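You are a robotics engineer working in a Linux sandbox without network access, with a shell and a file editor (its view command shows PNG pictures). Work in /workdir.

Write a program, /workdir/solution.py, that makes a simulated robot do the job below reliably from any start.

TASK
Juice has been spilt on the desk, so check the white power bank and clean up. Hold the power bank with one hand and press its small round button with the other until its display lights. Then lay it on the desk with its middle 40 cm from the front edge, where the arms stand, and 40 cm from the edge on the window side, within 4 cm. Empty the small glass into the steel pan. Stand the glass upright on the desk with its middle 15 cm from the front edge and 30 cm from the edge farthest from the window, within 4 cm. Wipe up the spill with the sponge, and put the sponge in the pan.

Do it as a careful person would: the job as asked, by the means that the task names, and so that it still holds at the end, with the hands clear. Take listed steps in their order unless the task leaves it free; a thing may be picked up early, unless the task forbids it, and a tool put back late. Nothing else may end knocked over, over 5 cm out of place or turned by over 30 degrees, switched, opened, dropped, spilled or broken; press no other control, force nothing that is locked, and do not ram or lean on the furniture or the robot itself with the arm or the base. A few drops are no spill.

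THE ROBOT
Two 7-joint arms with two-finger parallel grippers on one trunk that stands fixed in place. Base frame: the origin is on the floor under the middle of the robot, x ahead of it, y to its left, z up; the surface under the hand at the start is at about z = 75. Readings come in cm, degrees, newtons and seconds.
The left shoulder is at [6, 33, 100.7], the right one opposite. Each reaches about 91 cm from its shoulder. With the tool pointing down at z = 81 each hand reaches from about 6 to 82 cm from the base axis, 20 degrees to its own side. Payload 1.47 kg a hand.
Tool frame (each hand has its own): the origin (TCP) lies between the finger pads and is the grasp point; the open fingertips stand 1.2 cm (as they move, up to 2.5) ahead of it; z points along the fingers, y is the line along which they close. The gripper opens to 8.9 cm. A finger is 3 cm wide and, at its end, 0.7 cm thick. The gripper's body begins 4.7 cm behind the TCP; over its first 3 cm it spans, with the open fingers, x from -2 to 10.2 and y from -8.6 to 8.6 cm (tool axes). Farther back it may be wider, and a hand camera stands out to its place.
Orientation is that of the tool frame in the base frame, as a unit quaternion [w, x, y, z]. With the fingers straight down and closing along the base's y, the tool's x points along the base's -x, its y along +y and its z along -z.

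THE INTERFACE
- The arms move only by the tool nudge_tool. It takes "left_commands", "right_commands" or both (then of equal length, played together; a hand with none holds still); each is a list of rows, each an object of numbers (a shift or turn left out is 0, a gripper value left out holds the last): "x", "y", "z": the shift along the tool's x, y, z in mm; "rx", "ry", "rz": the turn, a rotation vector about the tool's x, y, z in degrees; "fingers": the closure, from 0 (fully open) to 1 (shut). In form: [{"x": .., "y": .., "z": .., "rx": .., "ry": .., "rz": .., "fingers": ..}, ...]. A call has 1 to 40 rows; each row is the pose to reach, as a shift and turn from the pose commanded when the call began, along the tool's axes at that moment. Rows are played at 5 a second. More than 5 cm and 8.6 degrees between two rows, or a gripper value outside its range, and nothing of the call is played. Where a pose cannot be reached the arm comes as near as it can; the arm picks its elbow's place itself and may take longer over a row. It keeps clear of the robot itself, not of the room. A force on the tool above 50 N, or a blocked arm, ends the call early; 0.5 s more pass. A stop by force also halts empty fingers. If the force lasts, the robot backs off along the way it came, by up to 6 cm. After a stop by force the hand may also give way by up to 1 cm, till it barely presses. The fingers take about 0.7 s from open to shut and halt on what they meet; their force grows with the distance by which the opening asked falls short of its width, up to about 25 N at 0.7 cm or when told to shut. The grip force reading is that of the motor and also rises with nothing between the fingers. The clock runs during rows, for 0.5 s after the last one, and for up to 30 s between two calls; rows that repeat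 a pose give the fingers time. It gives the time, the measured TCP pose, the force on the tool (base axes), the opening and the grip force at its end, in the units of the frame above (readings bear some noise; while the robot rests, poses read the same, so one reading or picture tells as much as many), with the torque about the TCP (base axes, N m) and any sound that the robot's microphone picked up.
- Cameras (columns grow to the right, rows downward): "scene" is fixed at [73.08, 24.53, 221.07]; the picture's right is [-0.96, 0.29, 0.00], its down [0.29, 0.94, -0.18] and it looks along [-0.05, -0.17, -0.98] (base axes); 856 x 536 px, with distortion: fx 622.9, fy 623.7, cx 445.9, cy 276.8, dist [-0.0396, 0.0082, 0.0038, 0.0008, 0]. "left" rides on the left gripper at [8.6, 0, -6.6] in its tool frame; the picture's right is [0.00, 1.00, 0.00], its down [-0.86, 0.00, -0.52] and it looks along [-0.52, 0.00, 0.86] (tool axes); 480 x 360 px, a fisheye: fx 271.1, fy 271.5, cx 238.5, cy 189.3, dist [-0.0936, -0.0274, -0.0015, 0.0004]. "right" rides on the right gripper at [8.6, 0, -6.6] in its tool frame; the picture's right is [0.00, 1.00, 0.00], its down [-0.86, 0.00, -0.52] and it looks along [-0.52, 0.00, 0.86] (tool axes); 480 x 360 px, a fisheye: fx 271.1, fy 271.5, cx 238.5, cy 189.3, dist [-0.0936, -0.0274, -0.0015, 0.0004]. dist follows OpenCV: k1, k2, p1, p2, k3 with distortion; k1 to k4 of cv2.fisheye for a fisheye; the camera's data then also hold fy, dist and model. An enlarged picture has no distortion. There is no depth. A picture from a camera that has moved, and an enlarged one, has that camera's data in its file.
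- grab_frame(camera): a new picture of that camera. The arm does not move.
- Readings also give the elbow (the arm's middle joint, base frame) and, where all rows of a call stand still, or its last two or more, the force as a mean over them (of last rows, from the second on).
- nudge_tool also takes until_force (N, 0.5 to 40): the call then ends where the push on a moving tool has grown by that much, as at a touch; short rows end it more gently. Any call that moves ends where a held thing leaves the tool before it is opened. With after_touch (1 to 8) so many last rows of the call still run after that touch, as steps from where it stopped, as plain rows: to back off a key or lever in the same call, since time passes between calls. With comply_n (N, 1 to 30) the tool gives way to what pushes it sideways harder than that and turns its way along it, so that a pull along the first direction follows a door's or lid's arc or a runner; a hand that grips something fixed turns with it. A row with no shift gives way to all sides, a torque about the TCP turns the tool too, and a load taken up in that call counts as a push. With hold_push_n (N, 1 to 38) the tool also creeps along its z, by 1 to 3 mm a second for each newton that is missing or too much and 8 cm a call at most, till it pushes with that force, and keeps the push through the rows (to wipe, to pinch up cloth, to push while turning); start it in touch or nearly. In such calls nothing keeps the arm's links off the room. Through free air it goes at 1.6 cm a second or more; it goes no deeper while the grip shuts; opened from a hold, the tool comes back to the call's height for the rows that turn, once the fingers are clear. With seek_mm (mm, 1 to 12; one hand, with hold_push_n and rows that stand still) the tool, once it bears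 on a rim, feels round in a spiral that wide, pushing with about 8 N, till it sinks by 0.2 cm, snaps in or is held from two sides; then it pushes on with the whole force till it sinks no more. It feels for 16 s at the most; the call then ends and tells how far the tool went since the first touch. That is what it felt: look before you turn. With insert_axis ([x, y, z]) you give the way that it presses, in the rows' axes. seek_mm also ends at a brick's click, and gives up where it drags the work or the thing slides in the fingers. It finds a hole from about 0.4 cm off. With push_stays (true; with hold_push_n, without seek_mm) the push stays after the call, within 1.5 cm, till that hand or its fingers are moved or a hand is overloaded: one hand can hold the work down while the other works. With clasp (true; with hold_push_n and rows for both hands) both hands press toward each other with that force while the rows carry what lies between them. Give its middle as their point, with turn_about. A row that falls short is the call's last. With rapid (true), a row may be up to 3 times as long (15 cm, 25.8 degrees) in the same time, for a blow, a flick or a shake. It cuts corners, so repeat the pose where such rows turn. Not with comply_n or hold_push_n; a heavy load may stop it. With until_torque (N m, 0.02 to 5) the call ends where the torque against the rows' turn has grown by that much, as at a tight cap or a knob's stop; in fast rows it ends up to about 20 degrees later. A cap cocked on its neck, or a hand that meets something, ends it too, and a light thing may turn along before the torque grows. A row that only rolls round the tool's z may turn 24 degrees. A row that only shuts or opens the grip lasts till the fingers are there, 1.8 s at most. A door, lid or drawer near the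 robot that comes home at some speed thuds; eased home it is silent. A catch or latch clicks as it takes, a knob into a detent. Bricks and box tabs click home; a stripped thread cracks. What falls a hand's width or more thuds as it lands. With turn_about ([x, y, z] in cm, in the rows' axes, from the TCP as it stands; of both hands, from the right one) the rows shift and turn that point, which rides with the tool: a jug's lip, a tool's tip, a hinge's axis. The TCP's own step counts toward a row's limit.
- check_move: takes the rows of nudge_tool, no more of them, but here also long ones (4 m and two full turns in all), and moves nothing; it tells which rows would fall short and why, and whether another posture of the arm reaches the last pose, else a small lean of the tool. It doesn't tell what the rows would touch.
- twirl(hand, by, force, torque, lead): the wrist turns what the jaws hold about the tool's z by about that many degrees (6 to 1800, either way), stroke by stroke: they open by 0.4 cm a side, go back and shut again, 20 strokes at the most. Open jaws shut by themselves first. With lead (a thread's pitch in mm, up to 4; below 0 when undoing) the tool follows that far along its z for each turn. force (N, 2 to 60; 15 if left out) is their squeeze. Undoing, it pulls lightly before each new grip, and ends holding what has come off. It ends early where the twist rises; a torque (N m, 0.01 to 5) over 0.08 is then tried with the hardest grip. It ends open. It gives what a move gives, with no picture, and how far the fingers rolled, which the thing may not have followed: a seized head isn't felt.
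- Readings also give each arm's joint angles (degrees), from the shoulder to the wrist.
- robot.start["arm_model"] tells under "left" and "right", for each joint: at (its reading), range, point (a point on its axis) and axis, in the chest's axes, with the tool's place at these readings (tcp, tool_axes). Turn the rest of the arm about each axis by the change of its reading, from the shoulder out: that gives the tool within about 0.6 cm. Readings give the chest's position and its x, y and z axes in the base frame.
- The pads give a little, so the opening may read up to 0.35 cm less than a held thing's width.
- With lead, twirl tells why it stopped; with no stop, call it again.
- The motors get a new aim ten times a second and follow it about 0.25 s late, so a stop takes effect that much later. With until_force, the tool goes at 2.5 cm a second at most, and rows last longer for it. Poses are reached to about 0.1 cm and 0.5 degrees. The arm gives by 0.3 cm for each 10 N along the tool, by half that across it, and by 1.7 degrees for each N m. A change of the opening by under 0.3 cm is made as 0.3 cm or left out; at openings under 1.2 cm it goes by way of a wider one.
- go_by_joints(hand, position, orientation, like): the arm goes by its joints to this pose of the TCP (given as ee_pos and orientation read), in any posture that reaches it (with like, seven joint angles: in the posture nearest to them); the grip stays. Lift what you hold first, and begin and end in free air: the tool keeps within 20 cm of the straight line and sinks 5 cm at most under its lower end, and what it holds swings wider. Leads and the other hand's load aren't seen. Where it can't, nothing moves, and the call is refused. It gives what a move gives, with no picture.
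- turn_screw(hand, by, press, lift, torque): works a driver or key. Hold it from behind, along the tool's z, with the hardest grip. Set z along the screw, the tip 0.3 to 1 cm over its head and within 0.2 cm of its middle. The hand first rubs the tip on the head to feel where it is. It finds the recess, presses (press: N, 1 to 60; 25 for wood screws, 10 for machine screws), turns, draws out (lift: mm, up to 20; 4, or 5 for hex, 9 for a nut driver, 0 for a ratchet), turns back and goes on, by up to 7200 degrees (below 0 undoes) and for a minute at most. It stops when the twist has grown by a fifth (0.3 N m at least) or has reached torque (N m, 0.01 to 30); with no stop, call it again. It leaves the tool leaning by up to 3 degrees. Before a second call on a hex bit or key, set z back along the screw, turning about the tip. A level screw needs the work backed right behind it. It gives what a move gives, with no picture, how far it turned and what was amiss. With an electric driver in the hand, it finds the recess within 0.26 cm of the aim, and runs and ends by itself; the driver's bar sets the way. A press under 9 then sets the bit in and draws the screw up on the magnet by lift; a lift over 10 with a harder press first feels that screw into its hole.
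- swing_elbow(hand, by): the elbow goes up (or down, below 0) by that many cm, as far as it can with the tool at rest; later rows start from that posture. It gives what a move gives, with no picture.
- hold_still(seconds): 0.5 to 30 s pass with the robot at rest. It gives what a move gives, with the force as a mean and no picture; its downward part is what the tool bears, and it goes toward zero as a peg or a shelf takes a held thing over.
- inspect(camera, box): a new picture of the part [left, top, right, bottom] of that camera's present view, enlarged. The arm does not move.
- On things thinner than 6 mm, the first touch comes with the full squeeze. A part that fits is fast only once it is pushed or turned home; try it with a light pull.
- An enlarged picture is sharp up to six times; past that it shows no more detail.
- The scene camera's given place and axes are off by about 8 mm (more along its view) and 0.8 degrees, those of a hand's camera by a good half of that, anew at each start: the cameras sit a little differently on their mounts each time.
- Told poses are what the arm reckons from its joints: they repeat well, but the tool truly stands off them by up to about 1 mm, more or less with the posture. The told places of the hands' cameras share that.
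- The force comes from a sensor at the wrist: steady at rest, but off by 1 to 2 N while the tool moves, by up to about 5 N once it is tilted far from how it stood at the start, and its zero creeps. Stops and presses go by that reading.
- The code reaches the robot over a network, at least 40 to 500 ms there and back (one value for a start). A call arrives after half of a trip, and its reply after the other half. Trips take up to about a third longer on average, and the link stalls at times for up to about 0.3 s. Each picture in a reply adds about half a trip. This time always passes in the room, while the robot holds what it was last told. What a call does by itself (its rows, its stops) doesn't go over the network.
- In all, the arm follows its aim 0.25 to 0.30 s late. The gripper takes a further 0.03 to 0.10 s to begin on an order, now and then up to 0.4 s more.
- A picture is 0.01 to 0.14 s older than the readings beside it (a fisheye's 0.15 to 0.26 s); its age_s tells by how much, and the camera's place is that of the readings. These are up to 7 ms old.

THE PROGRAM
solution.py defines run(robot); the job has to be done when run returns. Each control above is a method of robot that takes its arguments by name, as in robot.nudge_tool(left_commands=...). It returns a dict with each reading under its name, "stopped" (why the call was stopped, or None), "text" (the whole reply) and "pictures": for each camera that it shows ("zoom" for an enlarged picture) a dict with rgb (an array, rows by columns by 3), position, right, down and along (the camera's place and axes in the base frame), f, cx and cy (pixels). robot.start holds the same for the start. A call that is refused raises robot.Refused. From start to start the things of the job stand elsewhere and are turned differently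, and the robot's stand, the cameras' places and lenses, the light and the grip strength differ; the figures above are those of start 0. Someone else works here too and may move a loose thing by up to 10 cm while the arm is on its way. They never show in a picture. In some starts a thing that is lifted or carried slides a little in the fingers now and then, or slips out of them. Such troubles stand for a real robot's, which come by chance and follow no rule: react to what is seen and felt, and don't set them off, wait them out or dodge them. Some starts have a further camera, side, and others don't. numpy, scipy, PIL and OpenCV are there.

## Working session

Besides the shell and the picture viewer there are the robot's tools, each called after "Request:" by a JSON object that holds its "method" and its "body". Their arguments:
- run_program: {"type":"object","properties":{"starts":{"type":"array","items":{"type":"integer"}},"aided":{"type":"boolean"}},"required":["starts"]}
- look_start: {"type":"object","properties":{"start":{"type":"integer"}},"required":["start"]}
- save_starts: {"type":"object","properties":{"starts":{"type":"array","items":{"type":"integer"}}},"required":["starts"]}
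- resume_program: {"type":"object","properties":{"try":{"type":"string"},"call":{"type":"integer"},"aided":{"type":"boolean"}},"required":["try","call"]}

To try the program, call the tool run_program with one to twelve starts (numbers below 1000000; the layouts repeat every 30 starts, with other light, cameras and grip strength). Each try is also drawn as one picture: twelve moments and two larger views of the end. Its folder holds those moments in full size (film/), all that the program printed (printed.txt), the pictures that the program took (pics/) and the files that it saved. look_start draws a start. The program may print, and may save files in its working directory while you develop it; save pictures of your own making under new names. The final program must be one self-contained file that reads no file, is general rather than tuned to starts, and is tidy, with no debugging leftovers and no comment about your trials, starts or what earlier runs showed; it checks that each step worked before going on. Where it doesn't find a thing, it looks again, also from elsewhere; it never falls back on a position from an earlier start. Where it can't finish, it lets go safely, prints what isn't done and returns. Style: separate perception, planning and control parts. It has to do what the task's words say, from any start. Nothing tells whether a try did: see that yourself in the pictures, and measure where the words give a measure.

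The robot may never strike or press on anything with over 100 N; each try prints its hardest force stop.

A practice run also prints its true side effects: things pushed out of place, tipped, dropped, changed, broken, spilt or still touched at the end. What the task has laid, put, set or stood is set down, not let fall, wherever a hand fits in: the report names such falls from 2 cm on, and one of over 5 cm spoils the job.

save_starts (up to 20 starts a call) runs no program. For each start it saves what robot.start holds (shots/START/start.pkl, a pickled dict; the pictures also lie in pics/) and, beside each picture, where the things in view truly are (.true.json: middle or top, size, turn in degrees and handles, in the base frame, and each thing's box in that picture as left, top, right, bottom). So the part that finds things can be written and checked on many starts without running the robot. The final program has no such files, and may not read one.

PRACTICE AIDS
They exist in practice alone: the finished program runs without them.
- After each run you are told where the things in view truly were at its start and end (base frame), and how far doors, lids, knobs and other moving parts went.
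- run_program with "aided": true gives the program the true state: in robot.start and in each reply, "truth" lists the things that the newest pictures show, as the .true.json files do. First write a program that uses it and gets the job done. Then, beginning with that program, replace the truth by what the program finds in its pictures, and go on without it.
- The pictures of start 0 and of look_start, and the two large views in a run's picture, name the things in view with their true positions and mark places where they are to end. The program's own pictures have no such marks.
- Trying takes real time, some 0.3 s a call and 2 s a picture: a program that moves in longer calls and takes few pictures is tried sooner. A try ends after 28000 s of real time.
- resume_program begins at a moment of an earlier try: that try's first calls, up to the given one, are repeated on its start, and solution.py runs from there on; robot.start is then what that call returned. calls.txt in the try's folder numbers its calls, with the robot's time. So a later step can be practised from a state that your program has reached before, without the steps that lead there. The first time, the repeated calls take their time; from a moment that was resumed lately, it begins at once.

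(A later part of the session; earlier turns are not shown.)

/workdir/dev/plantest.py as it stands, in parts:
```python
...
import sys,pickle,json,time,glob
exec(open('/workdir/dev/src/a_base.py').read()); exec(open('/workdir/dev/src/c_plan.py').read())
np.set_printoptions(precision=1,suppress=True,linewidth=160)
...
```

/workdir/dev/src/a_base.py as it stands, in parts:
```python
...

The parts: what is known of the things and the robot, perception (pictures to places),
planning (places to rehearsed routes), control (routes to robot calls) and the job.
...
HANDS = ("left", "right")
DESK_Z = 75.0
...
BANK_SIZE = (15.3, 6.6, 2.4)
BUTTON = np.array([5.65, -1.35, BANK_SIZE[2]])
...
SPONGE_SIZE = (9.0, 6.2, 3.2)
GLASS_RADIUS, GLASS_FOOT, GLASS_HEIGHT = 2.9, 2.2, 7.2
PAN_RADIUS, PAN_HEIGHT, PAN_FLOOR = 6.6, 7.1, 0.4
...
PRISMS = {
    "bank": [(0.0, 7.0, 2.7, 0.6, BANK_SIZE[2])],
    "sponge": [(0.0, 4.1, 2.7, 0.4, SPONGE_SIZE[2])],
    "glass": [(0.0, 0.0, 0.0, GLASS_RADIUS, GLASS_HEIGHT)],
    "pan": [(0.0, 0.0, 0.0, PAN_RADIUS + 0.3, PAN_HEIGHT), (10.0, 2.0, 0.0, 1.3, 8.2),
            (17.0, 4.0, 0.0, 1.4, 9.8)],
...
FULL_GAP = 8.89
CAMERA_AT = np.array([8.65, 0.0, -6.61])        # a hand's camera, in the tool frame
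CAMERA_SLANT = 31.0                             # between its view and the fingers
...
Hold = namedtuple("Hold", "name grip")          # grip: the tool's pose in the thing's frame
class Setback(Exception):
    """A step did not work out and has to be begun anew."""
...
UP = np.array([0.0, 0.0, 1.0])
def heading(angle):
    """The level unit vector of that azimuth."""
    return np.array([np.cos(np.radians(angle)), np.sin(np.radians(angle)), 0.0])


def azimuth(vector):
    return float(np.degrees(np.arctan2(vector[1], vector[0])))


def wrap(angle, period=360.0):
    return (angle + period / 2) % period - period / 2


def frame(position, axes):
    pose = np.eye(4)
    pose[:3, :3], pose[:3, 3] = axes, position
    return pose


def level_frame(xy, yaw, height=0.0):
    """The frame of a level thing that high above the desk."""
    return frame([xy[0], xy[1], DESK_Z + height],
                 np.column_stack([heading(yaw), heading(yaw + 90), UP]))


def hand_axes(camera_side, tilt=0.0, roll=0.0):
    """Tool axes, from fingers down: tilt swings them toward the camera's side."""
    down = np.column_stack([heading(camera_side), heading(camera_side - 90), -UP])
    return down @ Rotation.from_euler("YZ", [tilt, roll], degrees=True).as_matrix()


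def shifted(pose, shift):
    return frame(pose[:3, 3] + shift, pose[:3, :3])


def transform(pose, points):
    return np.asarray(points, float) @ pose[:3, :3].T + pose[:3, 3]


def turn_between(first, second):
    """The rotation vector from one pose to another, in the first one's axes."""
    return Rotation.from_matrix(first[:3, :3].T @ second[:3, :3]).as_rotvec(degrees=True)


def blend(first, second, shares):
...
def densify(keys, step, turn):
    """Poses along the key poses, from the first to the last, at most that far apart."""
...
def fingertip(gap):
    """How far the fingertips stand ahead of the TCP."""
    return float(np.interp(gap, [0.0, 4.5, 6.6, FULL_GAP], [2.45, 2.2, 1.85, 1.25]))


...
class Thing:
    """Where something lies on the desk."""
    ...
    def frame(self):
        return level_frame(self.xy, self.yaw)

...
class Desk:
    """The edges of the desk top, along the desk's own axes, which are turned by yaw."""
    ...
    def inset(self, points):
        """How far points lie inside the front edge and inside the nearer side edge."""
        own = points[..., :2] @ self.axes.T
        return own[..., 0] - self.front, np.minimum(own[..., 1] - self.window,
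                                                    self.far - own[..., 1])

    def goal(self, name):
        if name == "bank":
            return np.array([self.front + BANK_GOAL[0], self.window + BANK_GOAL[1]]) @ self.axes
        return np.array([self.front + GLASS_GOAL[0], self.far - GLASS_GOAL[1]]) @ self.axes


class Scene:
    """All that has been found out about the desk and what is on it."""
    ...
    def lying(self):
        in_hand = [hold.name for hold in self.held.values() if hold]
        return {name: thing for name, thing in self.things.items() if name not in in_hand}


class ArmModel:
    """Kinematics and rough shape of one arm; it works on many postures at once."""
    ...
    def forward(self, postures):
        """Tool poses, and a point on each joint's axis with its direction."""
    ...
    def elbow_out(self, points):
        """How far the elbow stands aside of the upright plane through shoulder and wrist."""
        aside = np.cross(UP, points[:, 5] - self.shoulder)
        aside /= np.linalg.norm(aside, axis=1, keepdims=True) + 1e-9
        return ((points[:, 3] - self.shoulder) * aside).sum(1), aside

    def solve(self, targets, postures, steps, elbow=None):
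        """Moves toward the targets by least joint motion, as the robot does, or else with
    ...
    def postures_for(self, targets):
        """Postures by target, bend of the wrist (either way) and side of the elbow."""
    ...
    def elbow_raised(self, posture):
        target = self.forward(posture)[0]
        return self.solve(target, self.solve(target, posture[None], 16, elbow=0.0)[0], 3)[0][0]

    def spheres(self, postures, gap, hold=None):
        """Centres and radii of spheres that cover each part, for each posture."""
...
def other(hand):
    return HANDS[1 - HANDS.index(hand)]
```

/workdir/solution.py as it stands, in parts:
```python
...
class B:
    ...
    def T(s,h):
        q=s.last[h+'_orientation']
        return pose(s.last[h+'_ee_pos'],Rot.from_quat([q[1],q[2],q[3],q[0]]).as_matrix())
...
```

```bash
cd /workdir/dev && python3 - <<'EOF'
s=open('src/c_plan.py').read()
s=s.replace("rest = np.radians([0.0, -25.0, 0.0, 70.0, 0.0, 90.0, 0.0])","rest = np.radians([0.0, -35.0, 0.0, 120.0, 0.0, 90.0, 0.0])")
s=s.replace('''    def way(self, hand, goal):''','''    def pick(self, hand, name, grips, onward):
        """The best grasp from which one of the manoeuvres onward(hand, grip) can follow."""
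        best, options = None, self.grasps(name, self.scene.things[name], grips)
        for route in islice(self.routes(hand, options, ignore=(name,)), 10):
            if best and route.cost + 1.5 > best.cost:
                break
            sequel = next(self.carries(hand, onward(hand, route.note[0].grip), after=route), None)
            if sequel and (not best or route.cost + sequel.cost < best.cost):
                best = route._replace(cost=route.cost + sequel.cost)
        return best

    def way(self, hand, goal):''')
# per-manoeuvre surroundings ride with the options
s=s.replace('''Option = namedtuple("Option", "cost keys note")                 # keys: tool poses
Route = namedtuple("Route", "cost keys note swing start end")   # start, end: postures
''','''# A manoeuvre's variants: each has its key tool poses; all share the opening of the fingers
# and what may be touched. A route adds the postures at its start and end.
Option = namedtuple("Option", "cost keys note")
Manoeuvre = namedtuple("Manoeuvre", "options gap touches", defaults=(FULL_GAP, ()))
Route = namedtuple("Route", "cost keys note swing start end")
''')
open('src/c_plan.py','w').write(s)
EOF
cat > src/c_plan.py <<'EOF'
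# ======================================================================================
# Planning: grips and manoeuvres are proposed, rehearsed with the whole arm and ranked
# ======================================================================================

# The options of a manoeuvre have their own key tool poses. They share the fingers' opening
# and what may be touched. A route is a feasible option with its first and last posture;
# that of a carry also has the key poses that lead up to it, after a swing of the elbow or not.
Option = namedtuple("Option", "cost keys note", defaults=(None,))
Manoeuvre = namedtuple("Manoeuvre", "options gap touches", defaults=(FULL_GAP, ()))
Route = namedtuple("Route", "cost keys note start end swing lead", defaults=((),))

HOVER = 9.0             # above a grasp, where the hand looks once more
LIFT = 4.0              # above the desk, where carrying begins and ends
WALL_GAP = 4.5          # beyond the desk's side edges there may be a wall
PRESS_HOVER = 6.0
SPONGE_GAP = 4.2
STOW_GAP = 6.8          # lets the sponge go while the fingers are inside the pan


def make_grip(back, height, camera_side, tilt):
    return frame([-back, 0.0, height], hand_axes(camera_side, tilt))


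def pressing_grips():
    """(cost, grip) across the bank, the hand leaning away from the button."""
    return [(0.0, make_grip(2.0, 2.75, 0.0, 54.0)), (0.3, make_grip(2.0, 2.7, 180.0, -28.0)),
            (0.6, make_grip(2.5, 2.75, 0.0, 46.0)), (1.0, make_grip(2.5, 2.65, 180.0, -20.0))]


def pouring_grips():
    """(cost, grip) round the glass, from behind and above so that the mouth stays free."""
    return [((58 - tilt) / 8, make_grip(0.4, 4.95, 0.0, tilt)) for tilt in (58.0, 50.0, 42.0)]


def plain_grips(name):
    """(cost, grip) just to move a thing. Slanted grips reach farther."""
    if name == "glass":
        return pouring_grips() + [(3.0, make_grip(0.0, 5.2, 0.0, 20.0))]
    if name == "bank":
        return [(abs(tilt) / 40, make_grip(0.0, 2.7 if tilt else 2.4, side, tilt))
                for side in (0.0, 180.0) for tilt in (0.0, -20.0, 20.0, 35.0, 50.0)]
    return [(tilt / 30, level_frame([0.0, 0.0], side, -DESK_Z) @ make_grip(back, 3.3, 0.0, tilt))
            for side in (0.0, 180.0)
            for tilt, back in ((0.0, 0.0), (18.0, 0.4), (35.0, 1.0), (50.0, 1.6))]


def prism_distance(flat, above):
    return np.where((flat > 0) & (above > 0), np.hypot(flat, above), np.maximum(flat, above))


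def sphere_gap(part, obstacle):
    """The least distance between two sets of spheres, for each posture."""
    (centres, radii), (others, other_radii) = part, obstacle
    squares = ((centres ** 2).sum(-1)[:, :, None] + (others ** 2).sum(-1)[:, None]
               - 2 * centres @ others.transpose(0, 2, 1))
    return (np.sqrt(np.maximum(squares, 0)) - radii[:, None] - other_radii).min((1, 2))


def first(routes, what):
    for route in routes:
        return route
    raise Setback(f"found no way to {what}")


class Planner:
    """Finds routes for one arm while the other one stands still."""

    BATCH = 24
    ROOM_WANTED = {"upper arm": 6.0, "forearm": 5.0, "wrist": 4.5, "hand": 3.0, "fingers": 2.0,
                   "load": 2.5}

    def __init__(self, body, scene):
        self.body, self.scene = body, scene

    # ---- clearance ------------------------------------------------------------------

    def _from_things(self, points, touches):
        """Distance to the things on the desk. If the pan's floor may be touched, only its
        wall and handle count."""
        distance = np.full(points.shape[:-1], np.inf)
        for name, thing in self.scene.lying().items():
            if name in touches:
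                continue
            own = (points - thing.frame[:3, 3]) @ thing.frame[:3, :3]
            for x, length, width, radius, height in PRISMS[name]:
                along, across = np.abs(own[..., 0] - x) - length, np.abs(own[..., 1]) - width
                flat = prism_distance(along, across) - radius
                if name == "pan" and x == 0 and "pan floor" in touches:
                    flat, height = np.abs(flat + 0.3), height - 0.6
                distance = np.minimum(distance, prism_distance(flat, own[..., 2] - height))
        return distance

    def _room(self, hand, postures, gap, touches, hold, beside):
        """For each part and posture: the room to firm things, and to low clutter."""
        scene, models = self.scene, self.body.models
        parts = models[hand].spheres(postures, gap, hold)
        its_hold = scene.held[other(hand)]
        partner = models[other(hand)].spheres(
            self.body.posture(other(hand)) if beside is None else beside,
            self.body.gap(other(hand)), its_hold if its_hold and its_hold.name not in touches else None)
        partner = (np.concatenate([centres for centres, _ in partner.values()], 1),
                   np.concatenate([radii for _, radii in partner.values()]))
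        firm, soft = {}, {}
        for name, (centres, radii) in parts.items():
            spared = ("spill",) if name != "load" else ("pan",) * ("pan floor" in touches)
            distance = self._from_things(centres, touches + spared)
            if name not in ("fingers", "load"):
                distance = np.minimum(distance, centres[..., 2] - DESK_Z + 0.5)
            if scene.desk:
                distance = np.minimum(distance, scene.desk.inset(centres)[1] + WALL_GAP)
            low = np.full_like(distance, np.inf)
            if scene.clutter:
                low, tall = scene.clutter.distances(centres)
                distance = np.minimum(distance, tall)
            if name != "upper arm":
                for model in models.values():
                    off = centres - model.shoulder
                    column = prism_distance(np.hypot(off[..., 0], off[..., 1]) - 7.0, off[..., 2])
                    distance = np.minimum(distance, column)
            firm[name] = np.minimum((distance - radii).min(1), sphere_gap(parts[name], partner))
            if name in ("hand", "fingers", "load"):
                for link in ("upper arm", "forearm"):
                    firm[name] = np.minimum(firm[name], sphere_gap(parts[name], parts[link]) + 1)
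            soft[name] = (low - radii).min(1)
        return firm, soft

    def _risk(self, hand, tracks, gap, touches=(), hold=None, beside=None, underway=True):
        """A cost for each run of postures; it is infinite where something is hit. An arm
        that is under way may leave a tight place."""
        count, length = tracks.shape[:2]
        firm, soft = self._room(hand, tracks.reshape(-1, 7), gap, touches, hold, beside)
        risk = np.zeros(count)
        for name, room in firm.items():
            wanted, room = self.ROOM_WANTED[name], room.reshape(count, length)
            needed = np.minimum(0.15 * wanted, room[:, 0] - 0.05 if underway else np.inf)
            blocked = (room.min(1) < needed) | (room[:, -1] < 0)
            risk += np.where(blocked, np.inf, 6 * np.maximum(0, 1 - room.min(1) / wanted) ** 2)
            risk += 0.6 * np.maximum(0, 1.5 - soft[name].reshape(count, length).min(1))
        limits = self.body.models[hand].limits
        spare = np.degrees(np.minimum(tracks - limits[:, 0], limits[:, 1] - tracks).min(2))
        cramped = spare.min(1) < np.minimum(7.0, spare[:, 0] - 0.5 if underway else np.inf)
        return risk + np.where(cramped, np.inf, 3 * np.maximum(0, 1 - spare.min(1) / 30) ** 2)

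    # ---- rehearsal ------------------------------------------------------------------

    def _rehearse(self, hand, manoeuvre, given, hold, beside):
        """The best feasible route for each option and bend of the wrist."""
        model, options = self.body.models[hand], manoeuvre.options
        paths = [densify(option.keys, 3.5, 10.0) for option in options]
        length = max(map(len, paths))
        paths = np.array([path + path[-1:] * (length - len(path)) for path in paths])
        if given is None:
            starts = model.postures_for(paths[:, 0])
            costs = 0.25 * np.abs(starts - self.body.posture(hand)).max(-1)
        else:
            starts = np.tile([given, model.elbow_raised(given)], (len(options), 1, 1, 1))
            costs = np.tile([0.0, 0.7], (len(options), 1, 1))
        owner, bend, variant = np.indices(costs.shape).reshape(3, -1)
        alive, tracks = np.arange(len(owner)), np.zeros((len(owner), length, 7))
        postures = starts.reshape(-1, 7)
        for index in range(length):
            postures, miss = model.solve(paths[owner[alive], index], postures, 3)
            tracks[alive, index] = postures
            alive, postures = alive[miss < 0.25], postures[miss < 0.25]
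            if not len(alive):
                return []
        tracks = tracks[alive]
        haste = np.abs(np.diff(tracks, axis=1, prepend=tracks[:, :1])).max((1, 2))
        elbows = sum(model.elbow_out(model.forward(tracks[:, end])[1])[0] ** 2 for end in (0, -1))
        costs = (costs.ravel()[alive] + 8 * np.maximum(0, haste - 0.25) + elbows / 500
                 + self._risk(hand, tracks, manoeuvre.gap, manoeuvre.touches, hold, beside,
                              underway=given is not None))
        routes = {}
        for rank in np.argsort(costs)[:np.isfinite(costs).sum()]:
            index = alive[rank]
            option, swing = options[owner[index]], given is not None and variant[index] > 0
            routes.setdefault((owner[index], bend[index]), Route(
                option.cost + costs[rank], option.keys, option.note, *tracks[rank, [0, -1]], swing))
        return list(routes.values())

    def routes(self, hand, manoeuvre, hold=None, given=None, beside=None):
        """Feasible routes, about the best first. They begin in any posture or in the given
        one; the other arm stands as it does or in the posture beside."""
        shoulder = self.body.models[hand].shoulder
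        options = sorted((option for option in manoeuvre.options if all(
            np.linalg.norm(key[:3, 3] - 22 * key[:3, 2] - shoulder) < 76
            for key in option.keys)), key=lambda option: option.cost)
        found = []
        while options:
            batch, options = manoeuvre._replace(options=options[:self.BATCH]), options[self.BATCH:]
            found += self._rehearse(hand, batch, given, hold, beside)
            found.sort(key=lambda route: route.cost)
            while found and (not options or found[0].cost < options[0].cost + 2.0):
                yield found.pop(0)

    def carries(self, hand, manoeuvre, after=None):
        """Routes that carry the load into the manoeuvre, from where it is now or from where
        it is lifted to after a grasp."""
        here, posture, hold = self.body.pose(hand), self.body.posture(hand), self.scene.held[hand]
        if after:
            here, hold = shifted(after.keys[-1], LIFT * UP), after.note[0]
            posture = self.body.models[hand].solve(here[None], after.end[None], 4)[0][0]
            manoeuvre = manoeuvre._replace(touches=manoeuvre.touches + (hold.name,))
        workable = self.routes(hand, manoeuvre, hold)
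        for _ in range(6):
            options = [Option(route.cost + cost, lead + route.keys, (len(lead), route.note))
                       for route in islice(workable, 12)
                       for cost, lead in self._leads(here, route.keys[0])]
            for route in self.routes(hand, manoeuvre._replace(options=options), hold, posture):
                count, note = route.note
                yield route._replace(lead=route.keys[:count + 1], keys=route.keys[count:], note=note)

    @staticmethod
    def _leads(here, entry):
        """(cost, key poses) up, across and down, at some heights and either way round."""
        half_turns = (0.0, 180.0) if np.linalg.norm(turn_between(here, entry)) > 90 else (0.0,)
        low, high = sorted([here[2, 3], entry[2, 3]])
        for height, half_turn in product({max(high, low + rise) for rise in (0, 4.5, 9)}, half_turns):
            ends = [shifted(pose, (height - pose[2, 3]) * UP) for pose in (here, entry)]
            middle = blend(*ends, [0.5])[0]
            middle[:3, :3] = level_frame([0, 0], half_turn)[:3, :3] @ middle[:3, :3]
            yield (height - high) / 12 + half_turn / 180, [here, ends[0], middle, ends[1]]

    def pick(self, hand, name, grips, onward):
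        """The best grasp after which the manoeuvre onward(hand, grip) can be done, or None."""
        best = None
        for route in islice(self.routes(hand, self.grasp(name, self.scene.things[name], grips)), 10):
            if best and route.cost + 1.5 > best.cost:
                break
            sequel = next(self.carries(hand, onward(hand, route.note[0].grip), after=route), None)
            if sequel and (not best or route.cost + sequel.cost < best.cost):
                best = route._replace(cost=route.cost + sequel.cost)
        return best

    def way(self, hand, goal):
        """Postures by which the empty hand gets to the goal posture, joint by joint."""
        model, start = self.body.models[hand], self.body.posture(hand)
        tools = model.forward(np.array([start, goal]))[0]
        tools[:, 2, 3] = np.maximum(tools[:, 2, 3], DESK_Z + 27)
        above = model.solve(tools, np.array([start, goal]), 12)[0]
        folded = np.radians([0.0, -35.0, 0.0, 120.0, 0.0, 90.0, 0.0])
        ways = [[], [above[1]], [above[0]], list(above), [folded], [above[0], folded, above[1]]]
        costs = []
        for vias in ways:
            stops = [start] + vias + [goal]
            track = np.concatenate([np.linspace(a, b, 16) for a, b in zip(stops, stops[1:])])
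            heights = model.forward(track)[0][:, 2, 3]
            sag = max(0.0, min(heights[0], heights[-1], DESK_Z + 16) - heights.min())
            costs.append(self._risk(hand, track[None], self.body.gap(hand))[0]
                         + 0.4 * len(vias) + 0.5 * sag)
        if not np.isfinite(min(costs)):
            raise Setback(f"the {hand} arm has no free way")
        return ways[int(np.argmin(costs))] + [goal]

    # ---- manoeuvres -----------------------------------------------------------------

    def _bearing(self, hand, xy):
        return azimuth(xy[:2] - self.body.models[hand].shoulder[:2])

    def rest(self, hand):
        below = self.body.models[hand].shoulder * [1, 1, 0] + (DESK_Z + 33) * UP
        return Manoeuvre([Option(abs(turn) / 20, [frame(below + 27 * heading(turn), hand_axes(turn))])
                          for turn in (0.0, -15.0, 15.0, -30.0, 30.0)])

    def view(self, hand, xy, distance, above_middle=8.0):
        """The camera sees that place so many degrees above the middle of its picture."""
        options = []
        for turn, slant in product((0.0, -25.0, 25.0, -55.0, 55.0), (0.0, 12.0, 24.0, 36.0, 48.0)):
            side = self._bearing(hand, xy) + turn
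            axes = hand_axes(side, CAMERA_SLANT - above_middle + slant)
            camera = (np.append(xy, DESK_Z) + distance * np.cos(np.radians(slant)) * UP
                      - distance * np.sin(np.radians(slant)) * heading(side))
            options.append(Option(abs(turn) / 50 + slant / 10, [frame(camera - axes @ CAMERA_AT, axes)]))
        return Manoeuvre(options)

    @staticmethod
    def grasp(name, thing, grips):
        """Straight down round a thing. The note is the hold and how it is turned on it."""
        options = []
        for (cost, grip), turn in product(grips, range(0, 360, 15) if name == "glass" else [0]):
            pose = level_frame(thing.xy, thing.yaw + turn) @ grip
            options.append(Option(cost, [shifted(pose, HOVER * UP), pose], (Hold(name, grip), turn)))
        return Manoeuvre(options, touches=(name,))

    @staticmethod
    def _lay(grip, spots):
        """Straight down onto the desk, at one of the spots (cost, xy, yaw); it is the note."""
        return Manoeuvre([Option(cost, [level_frame(xy, yaw, height) @ grip for height in (LIFT, 0)],
                                 Thing(xy, yaw)) for cost, xy, yaw in spots])

    def lay_at_goal(self, name, grip):
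        misses = [np.zeros(2)] + [2.0 * heading(angle)[:2] for angle in range(0, 360, 60)]
        return self._lay(grip, [(2.5 * np.linalg.norm(miss), self.scene.desk.goal(name) + miss, yaw)
                                for miss, yaw in product(misses, range(0, 360, 15))])

    def lay_aside(self, hand, grip, near):
        """Within easy reach, and else as near to that place as may be."""
        shoulder, spots = self.body.models[hand].shoulder, []
        for reach, angle in product((42.0, 50.0, 58.0), range(-48, 49, 12)):
            xy = (shoulder + reach * heading(angle))[:2]
            if min(self.scene.desk.inset(xy)) > 10:
                spots += [(np.linalg.norm(xy - near[:2]) / 12, xy, angle + turn)
                          for turn in range(0, 360, 45)]
        return self._lay(grip, spots)

    def present(self, hand, grip):
        """The bank is held above the desk with its button toward the other hand."""
        toward = np.sign(self.body.models[other(hand)].shoulder[1])
        options = []
        for x, y, turn, height in product((40.0, 46.0, 52.0, 58.0), (-2.0, -10.0, -18.0, -26.0),
                                          (50.0, 70.0, 90.0, 115.0), (LIFT, LIFT + 8)):
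            cost = abs(x - 48) / 12 + abs(y + 10) / 12 + abs(turn - 80) / 40 + (height - LIFT) / 3
            options.append(Option(cost, [level_frame([x, toward * y], toward * turn, height) @ grip]))
        return Manoeuvre(options, BANK_SIZE[1])

    @staticmethod
    def press_pose(bank, turn, lean):
        """The shut fingers' lowest edge on the button, the hand leaning off the bank's end."""
        axes = bank[:3, :3] @ hand_axes(turn, -lean)
        return frame(transform(bank, BUTTON) - axes @ [1.2, 0.0, fingertip(0.0)], axes)

    def press(self, bank):
        options = []
        for turn, lean in product((0.0, -20.0, 20.0, -45.0, 45.0), (12.0, 20.0)):
            pose = self.press_pose(bank, turn, lean)
            options.append(Option(abs(turn) / 40 + (lean - 12) / 10,
                                  [shifted(pose, PRESS_HOVER * UP), pose], (turn, lean)))
        return Manoeuvre(options, 0.0, ("bank",))

    @staticmethod
    def _pour_keys(grip, pan, side, roll, short, height):
        """The glass rolls over its lip, which stays above the pan and sinks meanwhile."""
        tilt, in_hand = np.degrees(np.arctan2(grip[2, 0], -grip[2, 2])), np.linalg.inv(grip)
        last_tilt = 108.0 - 0.58 * tilt
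        keys = []
        for share in np.linspace(0.0, 1.0, 9):
            axes, probe = (hand_axes(side, tilt + (last_tilt - tilt) * part, roll * part)
                           for part in (share, max(share, 0.1)))
            mouth = probe @ in_hand[:3, 2]
            outward = heading(azimuth(mouth))
            downhill = outward * mouth[2] - UP * (outward @ mouth)
            lip = transform(in_hand, GLASS_HEIGHT * UP) + GLASS_RADIUS * probe.T @ downhill
            above = PAN_HEIGHT + height + 5.0 * (1 - share) ** 1.5
            aim = np.append(pan.xy, DESK_Z + above) - 1.5 * outward - short * heading(side)
            keys.append(frame(aim - axes @ lip, axes))
        return keys

    def pour(self, hand, grip):
        pan, options = self.scene.things["pan"], []
        for turn, roll, short, height in product(range(-90, 91, 15), (-128.0, 128.0), (0.0, 1.8),
                                                 (5.0, 7.0)):
            side = self._bearing(hand, pan.xy) + turn
            options.append(Option(abs(turn) / 60 + 1.2 * short + 0.5 * (height - 5),
                                  self._pour_keys(grip, pan, side, roll, short, height)))
        return Manoeuvre(options, 2 * GLASS_RADIUS)

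    def wipe(self, _hand, grip):
        """To and fro across the spill, the sponge's broad side ahead, in three lanes."""
        spill, options = self.scene.things["spill"], []
        for yaw, (back, forth) in product(range(0, 360, 20), ((7, 7), (7, 3), (3, 7), (4, 4))):
            strokes = [(0.0, 0.0), (0.0, forth), (-1.5, -back), (-1.5, forth), (1.5, -back),
                       (1.5, forth), (0.0, -back), (0.0, 0.0)]
            keys = [level_frame(transform(level_frame(spill.xy, yaw), [x, y, 0.0]), yaw) @ grip
                    for x, y in strokes]
            options.append(Option((14 - back - forth) / 3, [shifted(keys[0], LIFT * UP)] + keys))
        return Manoeuvre(options, SPONGE_GAP, ("spill",))

    def stow(self, hand, grip):
        """The sponge goes down into the pan, as far as the hand fits in."""
        pan, options = self.scene.things["pan"], []
        own_side, middle = azimuth(grip[:3, 1]) + 90, SPONGE_SIZE[2] / 2 * UP
        for turn, pitch, short, left in product(range(-88, 89, 22), (0.0, -12.0, 10.0, 20.0),
                                                (0.0, 0.7), (0.8, 1.6, 2.8, 4.0)):
            side = self._bearing(hand, pan.xy) + turn
            axes = hand_axes(side, pitch) @ hand_axes(own_side).T
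            centre = np.append(pan.xy, DESK_Z + PAN_FLOOR + left) + middle - short * heading(side)
            inside = frame(centre - axes @ middle, axes) @ grip
            options.append(Option(abs(turn) / 90 + abs(pitch) / 12 + short + 0.5 * left ** 2,
                                  [shifted(inside, (PAN_HEIGHT + 3.0 - left) * UP), inside], left))
        return Manoeuvre(options, STOW_GAP, ("spill", "pan floor"))

    def stowing_grips(self, hand):
        """The sponge's grips with which it can be put into the pan, with the cost of that."""
        grips = plain_grips("sponge")
        half, rated = len(grips) // 2, []
        for (cost, grip), (_, reversed_grip) in zip(grips[:half], grips[half:]):
            manoeuvre = self.stow(hand, grip)
            manoeuvre = manoeuvre._replace(touches=manoeuvre.touches + ("sponge",))
            for route in islice(self.routes(hand, manoeuvre, Hold("sponge", grip)), 1):
                rated += [(cost + route.cost, grip), (cost + route.cost, reversed_grip)]
        return rated


EOF
cat > src/d_ctrl.py <<'EOF'
# ======================================================================================
# Control: the robot's calls
# ======================================================================================

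class Body:
    """The robot with its latest readings. A move that goes wrong raises a Setback."""

    def __init__(self, robot):
        self.robot, self.reading = robot, robot.start
        self.models = {hand: ArmModel(robot.start, hand) for hand in HANDS}

    def pose(self, hand):
        w, x, y, z = self.reading[f"{hand}_orientation"]
        return frame(self.reading[f"{hand}_ee_pos"], Rotation.from_quat([x, y, z, w]).as_matrix())

    def posture(self, hand):
        return np.radians(self.reading[f"{hand}_joint angles"])

    def gap(self, hand):
        return max(0.0, self.reading[f"{hand}_finger_gap"])

    def grip_force(self, hand):
        return self.reading[f"{hand}_grasp_force"]

    def upward_force(self, hand):
        return self.reading[f"{hand}_ft_force"][2]

    def _call(self, control, **arguments):
        try:
            reply = getattr(self.robot, control)(**arguments)
        except self.robot.Refused as refusal:
            raise Setback(f"{control} was refused: {refusal}") from refusal
        if "left_ee_pos" in reply:
            self.reading = reply
        return reply

    def _rows(self, hand, poses):
        here, rows = self.pose(hand), []
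        for pose in poses:
            shift = 10 * here[:3, :3].T @ (pose[:3, 3] - here[:3, 3])
            values = map(float, (*shift, *turn_between(here, pose)))
            rows.append(dict(zip(("x", "y", "z", "rx", "ry", "rz"), values)))
        return {f"{hand}_commands": rows}

    def _check_arrival(self, hand, target):
        here = self.pose(hand)
        if (np.linalg.norm(here[:3, 3] - target[:3, 3]) > 1.2
                or np.linalg.norm(turn_between(here, target)) > 5):
            raise Setback(f"the {hand} hand fell short of its aim")

    def can_follow(self, hand, keys):
        return "fall short" not in self._call("check_move", **self._rows(hand, keys))["text"]

    def follow(self, hand, keys, step=2.5, turn=6.0):
        """Moves through the key poses, by at most that step and turn in each row."""
        poses = densify([self.pose(hand)] + list(keys), step, turn)[1:]
        size = min(40, int(165 / turn))
        for index in range(0, len(poses), size):
            reply = self._call("nudge_tool", **self._rows(hand, poses[index:index + size]))
            if reply["stopped"]:
                raise Setback(f"the {hand} hand was stopped: {reply['stopped']}")
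        self._check_arrival(hand, keys[-1])

    def feel(self, hand, target, force, step):
        """Moves toward the target till the push has grown by that force; tells if it has."""
        poses = densify([self.pose(hand), target], step, 3.0)[1:]
        for index in range(0, len(poses), 40):
            reply = self._call("nudge_tool", until_force=force,
                               **self._rows(hand, poses[index:index + 40]))
            if reply["stopped"] and "as much as was asked" not in reply["stopped"]:
                raise Setback(f"the {hand} hand was stopped: {reply['stopped']}")
            if reply["stopped"]:
                return True
        return False

    def rise(self, hand, height, step=1.5):
        self.follow(hand, [shifted(self.pose(hand), height * UP)], step)

    def set_gap(self, hand, gap, rows=1):
        """Opens or shuts the fingers, in even steps if there are several rows."""
        gaps = np.linspace(self.gap(hand), gap, rows + 1)[1:]
        closures = np.clip(1 - np.append(gaps, gap) / FULL_GAP, 0.0, 1.0)
        self._call("nudge_tool", **{f"{hand}_commands": [{"fingers": float(closure)}
                                                         for closure in closures]})

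    def go(self, hand, posture, target=None):
        """Goes by the joints to a posture, or with it to the exact pose of the tool."""
        model = self.models[hand]
        target = model.forward(posture)[0][0] if target is None else target
        x, y, z, w = map(float, Rotation.from_matrix(target[:3, :3]).as_quat())
        reply = self._call("go_by_joints", hand=hand, position=target[:3, 3].tolist(),
                           orientation=[w, x, y, z], like=np.degrees(posture).tolist())
        if reply["stopped"]:
            raise Setback(f"the {hand} arm was stopped: {reply['stopped']}")
        self._check_arrival(hand, target)

    def raise_elbow(self, hand):
        self._call("swing_elbow", hand=hand, by=30.0)

    def wait(self, seconds):
        self._call("hold_still", seconds=seconds)

    def picture(self, camera):
        return self._call("grab_frame", camera=camera)["pictures"][camera]


EOF
cat > src/e_job.py <<'EOF'
# ======================================================================================
# The job
# ======================================================================================

class Job:
    """The steps of the task, each with its checks, and the skills that they share."""

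    TRIES = 4
    USUAL_HAND = {"bank": "right", "glass": "left"}

    def __init__(self, robot):
        self.body, self.scene = Body(robot), Scene()
        self.planner = Planner(self.body, self.scene)
        self.eyes = Eyes(self.body, self.scene, robot.start["pictures"])
        self.lit = self.poured = self.wiped = False

    # ---- getting about --------------------------------------------------------------

    def travel(self, hand, route):
        """Takes the empty hand to the start of a route."""
        *vias, goal = self.planner.way(hand, route.start)
        for posture in vias:
            self.go(hand, posture)
        self.go(hand, goal, route.keys[0])

    def go(self, hand, posture, target=None):
        """A long joint move is made in parts, which keeps it to the rehearsed line."""
        start = self.body.posture(hand)
        parts = int(np.ceil(np.abs(posture - start).max() / np.radians(100)))
        for between in np.linspace(start, posture, parts + 1)[1:-1]:
            self.body.go(hand, between)
        self.body.go(hand, posture, target)

    def park(self, hand):
        route = first(self.planner.routes(hand, self.planner.rest(hand)), f"rest the {hand} arm")
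        if np.abs(route.start - self.body.posture(hand)).max() > 0.1:
            self.travel(hand, route)

    def carry(self, hand, routes, what):
        """Takes the load to the start of the first route that the robot agrees to."""
        for route in islice(routes, 8):
            if route.swing:
                self.body.raise_elbow(hand)
            if self.body.can_follow(hand, route.lead[1:] + route.keys[1:]):
                self.body.follow(hand, route.lead[1:])
                self.check_hold(hand)
                return route
        raise Setback(f"found no way to {what}")

    # ---- looking --------------------------------------------------------------------

    def look(self, camera):
        """Brings the scene up to date from a new picture; gives the names of what it shows."""
        return self.eyes.update(self.eyes.view(camera, self.body.picture(camera)))

    def look_at(self, hand, xy, distance):
        self.travel(hand, first(self.planner.routes(hand, self.planner.view(hand, xy, distance)),
                                "look at the desk"))
        return self.eyes.view(hand, self.body.picture(hand))

    def survey(self):
        """Looks over the desk with both hands, and from more places if something is missed."""
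        views = []
        for ahead, aside in ((62.0, 0.7), (72.0, 0.2), (50.0, 0.2), (55.0, 1.0)):
            for hand in HANDS:
                place = np.array([ahead, aside * self.body.models[hand].shoulder[1]])
                views.append(self.look_at(hand, place, 46.0))
                self.park(hand)
            if self.eyes.survey(views):
                return
        if not self.scene.desk:
            raise Setback("the desk's edges were not found")

    def locate(self, hand, name):
        """Finds a thing with this empty hand's camera: where it was, or else anywhere."""
        for distance in (30.0, 44.0):
            if name in self.scene.things and name in self.eyes.update(
                    self.look_at(hand, self.scene.things[name].xy, distance)):
                return
        for x, y in product((55.0, 75.0), (0.2, 0.9, -0.5)):
            place = np.array([x, y * self.body.models[hand].shoulder[1]])
            if self.eyes.search(self.look_at(hand, place, 44.0), name) and name in self.eyes.update(
                    self.look_at(hand, self.scene.things[name].xy, 30.0)):
                return
        raise Setback(f"the {name} was not found")

    # ---- picking up and putting down ------------------------------------------------

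    def is_holding(self, hand):
        name, gap = self.scene.held[hand].name, self.body.gap(hand)
        if name == "sponge":
            return self.body.grip_force(hand) > 2.5
        width = BANK_SIZE[1] if name == "bank" else GLASS_RADIUS + GLASS_FOOT + 0.4
        return abs(gap - width) < 1.0

    def check_hold(self, hand):
        if not self.is_holding(hand):
            raise Setback(f"the {self.scene.held[hand].name} is not in the {hand} hand")

    def take(self, hand, route):
        """Goes down round a thing, looking on the way, and lifts it. False if it has moved."""
        hold, turn = route.note
        planned = self.scene.things[hold.name]
        if self.body.gap(hand) < FULL_GAP - 0.3:
            self.body.set_gap(hand, FULL_GAP)
        self.travel(hand, route)
        for height, lower in ((HOVER, 5.0), (5.0, 0.0)):
            seen = hold.name in self.look(hand)
            thing = self.scene.things[hold.name]
            grasp = level_frame(thing.xy, thing.yaw + turn) @ hold.grip
            if seen and thing.distance(planned.xy) < 1.5 and abs(wrap(thing.yaw - planned.yaw)) < 12:
                self.body.follow(hand, [shifted(grasp, height * UP)])
                if not self.body.feel(hand, shifted(grasp, lower * UP), 6.0, 0.5):
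                    continue
            self.body.follow(hand, route.keys[:1])
            return False
        self.look(hand)
        self.body.set_gap(hand, SPONGE_GAP if hold.name == "sponge" else 0.0, rows=6)
        self.scene.held[hand] = hold
        self.check_hold(hand)
        self.body.rise(hand, LIFT, step=0.8)
        self.check_hold(hand)
        self.look(hand)
        return True

    def choose_hand(self, name, grips, onward):
        """The hand that does best with a thing, or None if neither can do it."""
        usual = self.USUAL_HAND.get(name)
        if usual and self.planner.pick(usual, name, grips(usual), onward):
            return usual
        picks = {hand: self.planner.pick(hand, name, grips(hand), onward)
                 for hand in HANDS if hand != usual}
        return min(filter(picks.get, picks), key=lambda hand: picks[hand].cost, default=None)

    def fetch(self, name, grips, onward):
        """Picks a thing up by one of the grips(hand), for the manoeuvre onward(hand, grip).

        If it lies too awkwardly for that, it is first laid within easy reach."""
        def aside(hand, grip):
            return self.planner.lay_aside(hand, grip, self.scene.things[name].xy)

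        if name not in self.scene.things:
            self.locate(self.USUAL_HAND.get(name, "left"), name)
        for hand in HANDS:
            self.park(hand)
        hand = self.USUAL_HAND.get(name) or self.choose_hand(name, grips, onward)
        hand = hand or self.choose_hand(name, lambda _: plain_grips(name), aside)
        for _ in range(6 if hand else 0):
            self.locate(hand, name)
            route = self.planner.pick(hand, name, grips(hand), onward)
            if route and self.take(hand, route):
                return hand
            if not route:
                route = self.planner.pick(hand, name, plain_grips(name), aside)
                if not route:
                    break
                if self.take(hand, route):
                    self.lay_ready(hand, grips(hand))
        raise Setback(f"the {name} could not be picked up")

    def lay_ready(self, hand, grips):
        """Lays the load down where it is easily taken by one of these grips."""
        name, grip = self.scene.held[hand]
        least = min((cost for cost, _ in grips), default=0.0)

        def handy(route):
            grasps = self.planner.routes(hand, self.planner.grasp(name, route.note, grips))
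            return any(grasp.cost < least + 2.0 for grasp in islice(grasps, 1))

        aside = self.planner.lay_aside(hand, grip, self.body.pose(hand)[:2, 3])
        self.lay(hand, filter(handy, self.planner.carries(hand, aside)))

    def lay(self, hand, routes):
        """Sets the load down by touch, lets go and rises."""
        name = self.scene.held[hand].name
        route = self.carry(hand, routes, f"put the {name} down")
        self.look(hand)
        self.body.feel(hand, shifted(route.keys[-1], -0.8 * UP), 3.0, 0.15)
        if self.body.pose(hand)[2, 3] > route.keys[-1][2, 3] + 2.2:
            raise Setback(f"something is in the way under the {name}")
        self.let_go(hand)

    def let_go(self, hand, gap=FULL_GAP):
        name, grip = self.scene.held[hand]
        left = self.body.pose(hand) @ np.linalg.inv(grip)
        self.body.set_gap(hand, gap, rows=8)
        self.scene.held[hand] = None
        self.scene.things[name] = Thing(left[:2, 3], azimuth(left[:3, 0]))
        self.body.rise(hand, HOVER, step=1.0)

    def put_at_goal(self, hand):
        name, grip = self.scene.held[hand]
        self.lay(hand, self.planner.carries(hand, self.planner.lay_at_goal(name, grip)))
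        self.locate(hand, name)
        if not self.is_at_goal(name):
            raise Setback(f"the {name} is not where it should be")
        self.park(hand)

    def is_at_goal(self, name):
        return self.scene.things[name].distance(self.scene.desk.goal(name)) < 2.8

    def fetch_for_goal(self, name):
        return self.fetch(name, lambda _: plain_grips(name),
                          lambda _, grip: self.planner.lay_at_goal(name, grip))

    # ---- the power bank -------------------------------------------------------------

    def check_bank(self):
        if self.lit:
            hand = self.fetch_for_goal("bank")
        else:
            hand = self.fetch("bank", lambda _: pressing_grips(), self.planner.present)
            self.light_display(hand)
        self.put_at_goal(hand)

    def light_display(self, holder):
        presser, grip = other(holder), self.scene.held[holder].grip

        def pressable(route):
            press = self.planner.press(route.keys[-1] @ np.linalg.inv(grip))
            return any(self.planner.routes(presser, press, beside=route.end))

        routes = self.planner.carries(holder, self.planner.present(holder, grip))
        self.carry(holder, filter(pressable, routes), "hold the bank for the other hand")
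        self.body.set_gap(presser, 0.0)
        press = self.planner.press(self.eyes.load_pose(holder))
        route = first(self.planner.routes(presser, press), "reach the button")
        self.travel(presser, route)
        for aside in ((0.0, 0.0), (-0.4, 0.0), (0.4, 0.0), (0.0, 0.5), (0.0, -0.5), (0.0, 0.0)):
            self.check_hold(holder)
            self.lit = self.press_button(holder, route.note, aside)
            if self.lit:
                break
        self.park(presser)
        self.body.set_gap(presser, FULL_GAP)
        if not self.lit:
            raise Setback("the display did not light")

    def press_button(self, holder, manner, aside):
        """One gentle press, that far aside of where the button is seen; True if it lights."""
        presser = other(holder)
        if not self.eyes.refine_hold(self.eyes.view(presser, self.body.picture(presser)), holder):
            raise Setback("the bank was not seen in the hand")
        bank = self.eyes.load_pose(holder)
        pose = self.planner.press_pose(shifted(bank, bank[:3, :2] @ aside), *manner)
        self.body.follow(presser, [shifted(pose, PRESS_HOVER * UP), shifted(pose, 1.5 * UP)], 1.0)
        dark = self.eyes.view(presser, self.body.picture(presser))
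        self.body.feel(presser, shifted(pose, -1.2 * UP), 2.5, 0.08)
        self.body.wait(1.0)
        self.body.picture(presser)
        self.body.follow(presser, [shifted(pose, 1.5 * UP)], 0.5)
        lit = display_lit(dark, self.eyes.view(presser, self.body.picture(presser)), bank)
        self.body.follow(presser, [shifted(pose, PRESS_HOVER * UP)])
        return lit

    # ---- the glass ------------------------------------------------------------------

    def empty_glass(self):
        if self.poured:
            hand = self.fetch_for_goal("glass")
        else:
            self.locate(self.USUAL_HAND["glass"], "pan")
            hand = self.fetch("glass", lambda _: pouring_grips(), self.planner.pour)
            self.pour(hand)
        self.put_at_goal(hand)

    def bring_over_pan(self, hand, manoeuvre, tolerance):
        """Carries the load to the start of manoeuvre(hand, grip), till the pan is seen there."""
        for _ in range(self.TRIES):
            pan, grip = self.scene.things["pan"], self.scene.held[hand].grip
            route = self.carry(hand, self.planner.carries(hand, manoeuvre(hand, grip)),
                               "reach the pan")
            if "pan" not in self.look(hand):
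                self.locate(other(hand), "pan")
                self.park(other(hand))
            if self.scene.things["pan"].distance(pan.xy) < tolerance:
                return route
        raise Setback("the pan was not found under the hand")

    def pour(self, hand):
        route = self.bring_over_pan(hand, self.planner.pour, 1.0)
        self.body.follow(hand, route.keys[1:], step=1.0, turn=3.3)
        self.body.wait(2.0)
        self.body.picture(hand)
        self.body.follow(hand, route.keys[-2::-1], step=1.5, turn=5.5)
        self.check_hold(hand)
        self.look(hand)
        self.poured = True

    # ---- the spill ------------------------------------------------------------------

    def clean_up(self):
        grips = self.planner.stowing_grips
        self.locate("left", "pan")
        if self.wiped:
            hand = self.fetch("sponge", grips, self.planner.stow)
        else:
            self.locate("left", "spill")
            hand = self.fetch("sponge", grips, self.planner.wipe)
            self.wipe(hand)
        self.stow_sponge(hand)

    def wipe(self, hand):
        for _ in range(self.TRIES):
            grip = self.scene.held[hand].grip
            route = self.carry(hand, self.planner.carries(hand, self.planner.wipe(hand, grip)),
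                               "wipe the spill")
            self.look(hand)
            depth = self.bear_down(hand, route.keys[1])
            self.body.follow(hand, [shifted(key, -depth * UP) for key in route.keys[2:]], step=1.2)
            self.body.rise(hand, LIFT + depth)
            view = self.planner.view(hand, self.scene.things["spill"].xy, 25.0, above_middle=22.0)
            self.carry(hand, self.planner.carries(hand, view), "look at the wiped place")
            self.wiped = self.eyes.is_clean(self.eyes.view(hand, self.body.picture(hand)))
            if self.wiped:
                del self.scene.things["spill"]
                return
        raise Setback("the spill is still there")

    def bear_down(self, hand, pose):
        """Presses the sponge on the desk; gives how far below that pose the hand then is."""
        free = self.body.upward_force(hand)
        self.body.feel(hand, shifted(pose, -0.3 * UP), 2.5, 0.2)
        for _ in range(3):
            missing = 6.5 - (self.body.upward_force(hand) - free)
            height = max(self.body.pose(hand)[2, 3] - missing / 9, pose[2, 3] - 0.35)
            if missing > 1.0:
                self.body.follow(hand, [shifted(pose, (height - pose[2, 3]) * UP)], step=0.2)
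        if self.body.upward_force(hand) - free < 2.0:
            raise Setback("the sponge does not bear on the desk")
        return pose[2, 3] - self.body.pose(hand)[2, 3]

    def stow_sponge(self, hand):
        route = self.bring_over_pan(hand, self.planner.stow, 0.5)
        inside = route.keys[-1]
        self.body.feel(hand, shifted(inside, (0.8 - route.note) * UP), 2.5, 0.25)
        if self.body.pose(hand)[2, 3] > inside[2, 3] - route.note + 4.6:
            raise Setback("the sponge did not go into the pan")
        self.body.set_gap(hand, STOW_GAP, rows=10)
        self.body.rise(hand, 1.0, step=0.3)
        self.let_go(hand, STOW_GAP + 1.2)
        self.locate(hand, "pan")
        self.park(hand)

    # ---- all of it ------------------------------------------------------------------

    def recover(self):
        """After a setback: puts down what is still held and brings the hands to rest."""
        for hand in sorted(HANDS, key=lambda hand: bool(self.scene.held[hand])):
            try:
                hold = self.scene.held[hand]
                if hold and self.is_holding(hand):
                    self.body.rise(hand, max(1.0, DESK_Z + LIFT - self.eyes.load_pose(hand)[2, 3]))
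                    aside = self.planner.lay_aside(hand, hold.grip, self.body.pose(hand)[:2, 3])
                    self.lay(hand, self.planner.carries(hand, aside))
                elif hold:
                    self.let_go(hand)
                elif self.body.pose(hand)[2, 3] < DESK_Z + 12:
                    self.body.rise(hand, 6.0)
                self.park(hand)
            except Setback as setback:
                print(f"While clearing up: {setback}.")

    def attempt(self, step):
        for _ in range(self.TRIES):
            try:
                step()
                return True
            except Setback as setback:
                print(f"Setback: {setback}.")
                self.recover()
        return False

    def do(self):
        steps = {"checking the power bank and laying it down": self.check_bank,
                 "emptying the glass and standing it": self.empty_glass,
                 "wiping up and putting the sponge in the pan": self.clean_up}
        if self.attempt(self.survey):
            steps = {what: step for what, step in steps.items() if not self.attempt(step)}
        print(f"Not done: {'; '.join(steps)}." if steps else "The job is done.")


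def run(robot):
    Job(robot).do()
EOF
cat > aided_eyes.py <<'EOF'
# ---- dev stand-in: truth-based eyes, and a log of every picture with its truth ----
import pickle, time as _time
LOG=[]; TR={}
def _truth(reply):
    for t in reply.get('truth',[]) or []: TR[t['name']]=t
    return {t['name']:t for t in reply.get('truth',[]) or []}
def tthing(name,T):
    if name=='bank' and 'power bank' in T: return Thing(T['power bank']['centre'],T['power bank']['yaw']+180)
    if name=='glass' and 'small glass' in T: return Thing(T['small glass']['centre'])
    if name=='sponge' and 'sponge' in T:
        c=np.array(T['sponge']['corners']); return Thing(T['sponge']['centre'],azimuth(max([c[1]-c[0],c[2]-c[1]],key=np.linalg.norm)))
    if name=='pan' and 'spare pan' in T and 'milk pan' in T:
        p=np.array(T['spare pan']['top']); return Thing(p,azimuth(np.array(T['milk pan']['centre'])-p))
class Clut:
    def __init__(s,d): s.d=d
    def distances(s,p):
        d=s.d; cy=(d.far+d.window)/2
        cl=np.hypot(p[...,0]-d.front-40.6,p[...,1]-d.window-12)-12
        mat=prism_distance(d.front+36-p[...,0],d.far-29-p[...,1])
        ck=np.hypot(p[...,0]-d.front-75,p[...,1]-cy+18)-16
        return prism_distance(np.minimum(cl,mat),p[...,2]-82),prism_distance(ck,p[...,2]-107)
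class Eyes:
    def __init__(s,body,scene,pics): s.body,s.scene=body,scene; _truth(body.robot.start)
    def view(s,cam,pic): return pic
    def update(s,view):
        held=[h.name for h in s.scene.held.values() if h]
        for n in ('bank','glass','sponge','pan'):
            t=tthing(n,TR)
            if t and n not in held:
                if n=='sponge' and n in s.scene.things: t.yaw=s.scene.things[n].yaw+wrap(t.yaw-s.scene.things[n].yaw,180)
                if n=='glass' and n in s.scene.things: t.yaw=s.scene.things[n].yaw
                s.scene.things[n]=t
        return set(s.scene.things)
    def survey(s,views):
        top=TR['repair desk']['top']; sc=s.scene; sc.desk=Desk(top[0]-43.2,top[1]-60,top[1]+60); sc.clutter=Clut(sc.desk)
        sc.things['spill']=Thing([sc.desk.front+14,top[1]-7]); s.update(None); return True
    def load_pose(s,h): return s.body.pose(h)@np.linalg.inv(s.scene.held[h].grip)
    def refine_hold(s,view,h):
        t=tthing('bank',TR); s.scene.held[h]=Hold('bank',np.linalg.inv(level_frame(t.xy,t.yaw,TR['power bank']['centre'][2]-1.2-DESK_Z))@s.body.pose(h)); return True
    def is_clean(s,view): return True
CLICK=[0]
def display_lit(a,b,bank): return CLICK[0]>0
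EOF
cat > devlog.py <<'EOF'
# ---- dev logging ----
import pickle as _pk, sys as _sys, traceback as _tb
_LOG=[]; _TXT=open('trace.txt','w'); _JOB=[None]
def _say(*a): print(*a,file=_TXT,flush=True)
_call0=Body._call
def _where():
    return '>'.join(f.name for f in _tb.extract_stack() if f.name in vars(Job) and f.name not in('do','attempt','go'))
def _call(self,control,**k):
    try: r=_call0(self,control,**k)
    except Setback as e: _say(_where(),control,'REFUSED',e); raise
    self.n=getattr(self,'n',0)+1
    if '_truth' in globals(): _truth(r)
    if 'heard' in r['text']:
        _say('   HEARD',r['text'][r['text'].index('heard'):][:60].split('\n')[0])
        if 'CLICK' in globals() and 'click' in r['text']: CLICK[0]+=1
    if control=='grab_frame':
        p=dict(r['pictures'][k['camera']]); p['png']=cv2.imencode('.png',p.pop('rgb'))[1]; sc=_JOB[0].scene
        _LOG.append(dict(n=self.n,where=_where(),cam=k['camera'],pic=p,truth=r.get('truth'),reading={a:b for a,b in self.reading.items() if a.startswith(('left','right','time'))},
          held={h:v and (v.name,v.grip) for h,v in sc.held.items()},things={n:(t.xy.copy(),t.yaw) for n,t in sc.things.items()}))
        _say(self.n,_where(),'PIC',k['camera'],len(_LOG)-1)
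    elif control=='check_move':
        if 'fall short' in r['text']: _say(self.n,_where(),'check',r['text'][:200])
    else:
        h=k.get('hand') or ('left' if 'left_commands' in k else 'right'); R=self.reading
        _say(self.n,_where(),control[:5],h[0],'t',R['time_s'],R[h+'_ee_pos'],'F',R[h+'_ft_force'],'gap',R[h+'_finger_gap'],R[h+'_grasp_force'],'q',[round(v) for v in R[h+'_joint angles']],(r.get('stopped') or '')[:90])
    return r
Body._call=_call
def run(robot):
    job=Job(robot); _JOB[0]=job
    try: job.do()
    except Exception: _tb.print_exc(file=_sys.stdout)
    st={k:v for k,v in robot.start.items()}
    _pk.dump(dict(start=st,log=_LOG),open('log.pkl','wb')); print('sim time',job.body.reading['time_s'],'calls',job.body.n,'pics',len(_LOG))
EOF
cat src/a_base.py src/c_plan.py src/d_ctrl.py src/e_job.py aided_eyes.py devlog.py > ../solution.py; python3 -c "import ast;ast.parse(open('../solution.py').read())"
```

```text
(no output)
```

Request:
{"method": "run_program", "body": {"starts": [0], "aided": true}}

```text
start 0: the program ran to its end; ended at 242 s after 124 calls; force stops 0; side effects: none; picture: runs/010_start0/film.png
truly, at the start (base frame, cm): power bank middle [36.5, -22.0, 76.2], turned 42.0 degrees; power bank button middle [31.4, -24.8, 77.5], slid to -0.0 (shut 0.0, open 0.1); repair desk top [72.2, 0.0, 75.0], turned -90.0 degrees; small glass middle [68.8, 25.1, 78.6], turned -127.0 degrees; milk pan middle [65.9, 5.2, 79.9], turned 31.0 degrees; sponge middle [41.7, 7.4, 76.6]; spare pan top [59.3, 1.7, 75.5], turned 31.0 degrees
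truly, at the end (base frame, cm): power bank middle [69.0, -19.9, 76.2], turned -120.0 degrees; power bank button middle [73.0, -15.7, 77.5], slid to -0.0 (shut 0.0, open 0.1); small glass middle [44.0, 30.0, 78.6], turned -139.0 degrees; milk pan middle [68.4, -1.2, 79.9], turned 27.0 degrees; sponge middle [61.5, -4.2, 77.1]; spare pan top [61.6, -4.2, 75.5], turned 27.0 degrees
truly, parts that move: power bank button slides from 0 (shut) to 1 (open) mm: -0 at the start, -0 to 0.5 on the way, -0 at the end; lid latch turns from 0 (shut) to 60 (open) degrees: -0 at the start, -0 to -0 on the way, -0 at the end; cook lever slides from 0 (shut) to 12 (open) mm: -0 at the start, -0 to -0 on the way, -0 at the end; rice cooker lid turns from 0 (shut) to 93 (open) degrees: -0 at the start, -0 to -0 on the way, -0 at the end
The job is done.
sim time 241.5 calls 124 pics 35
```

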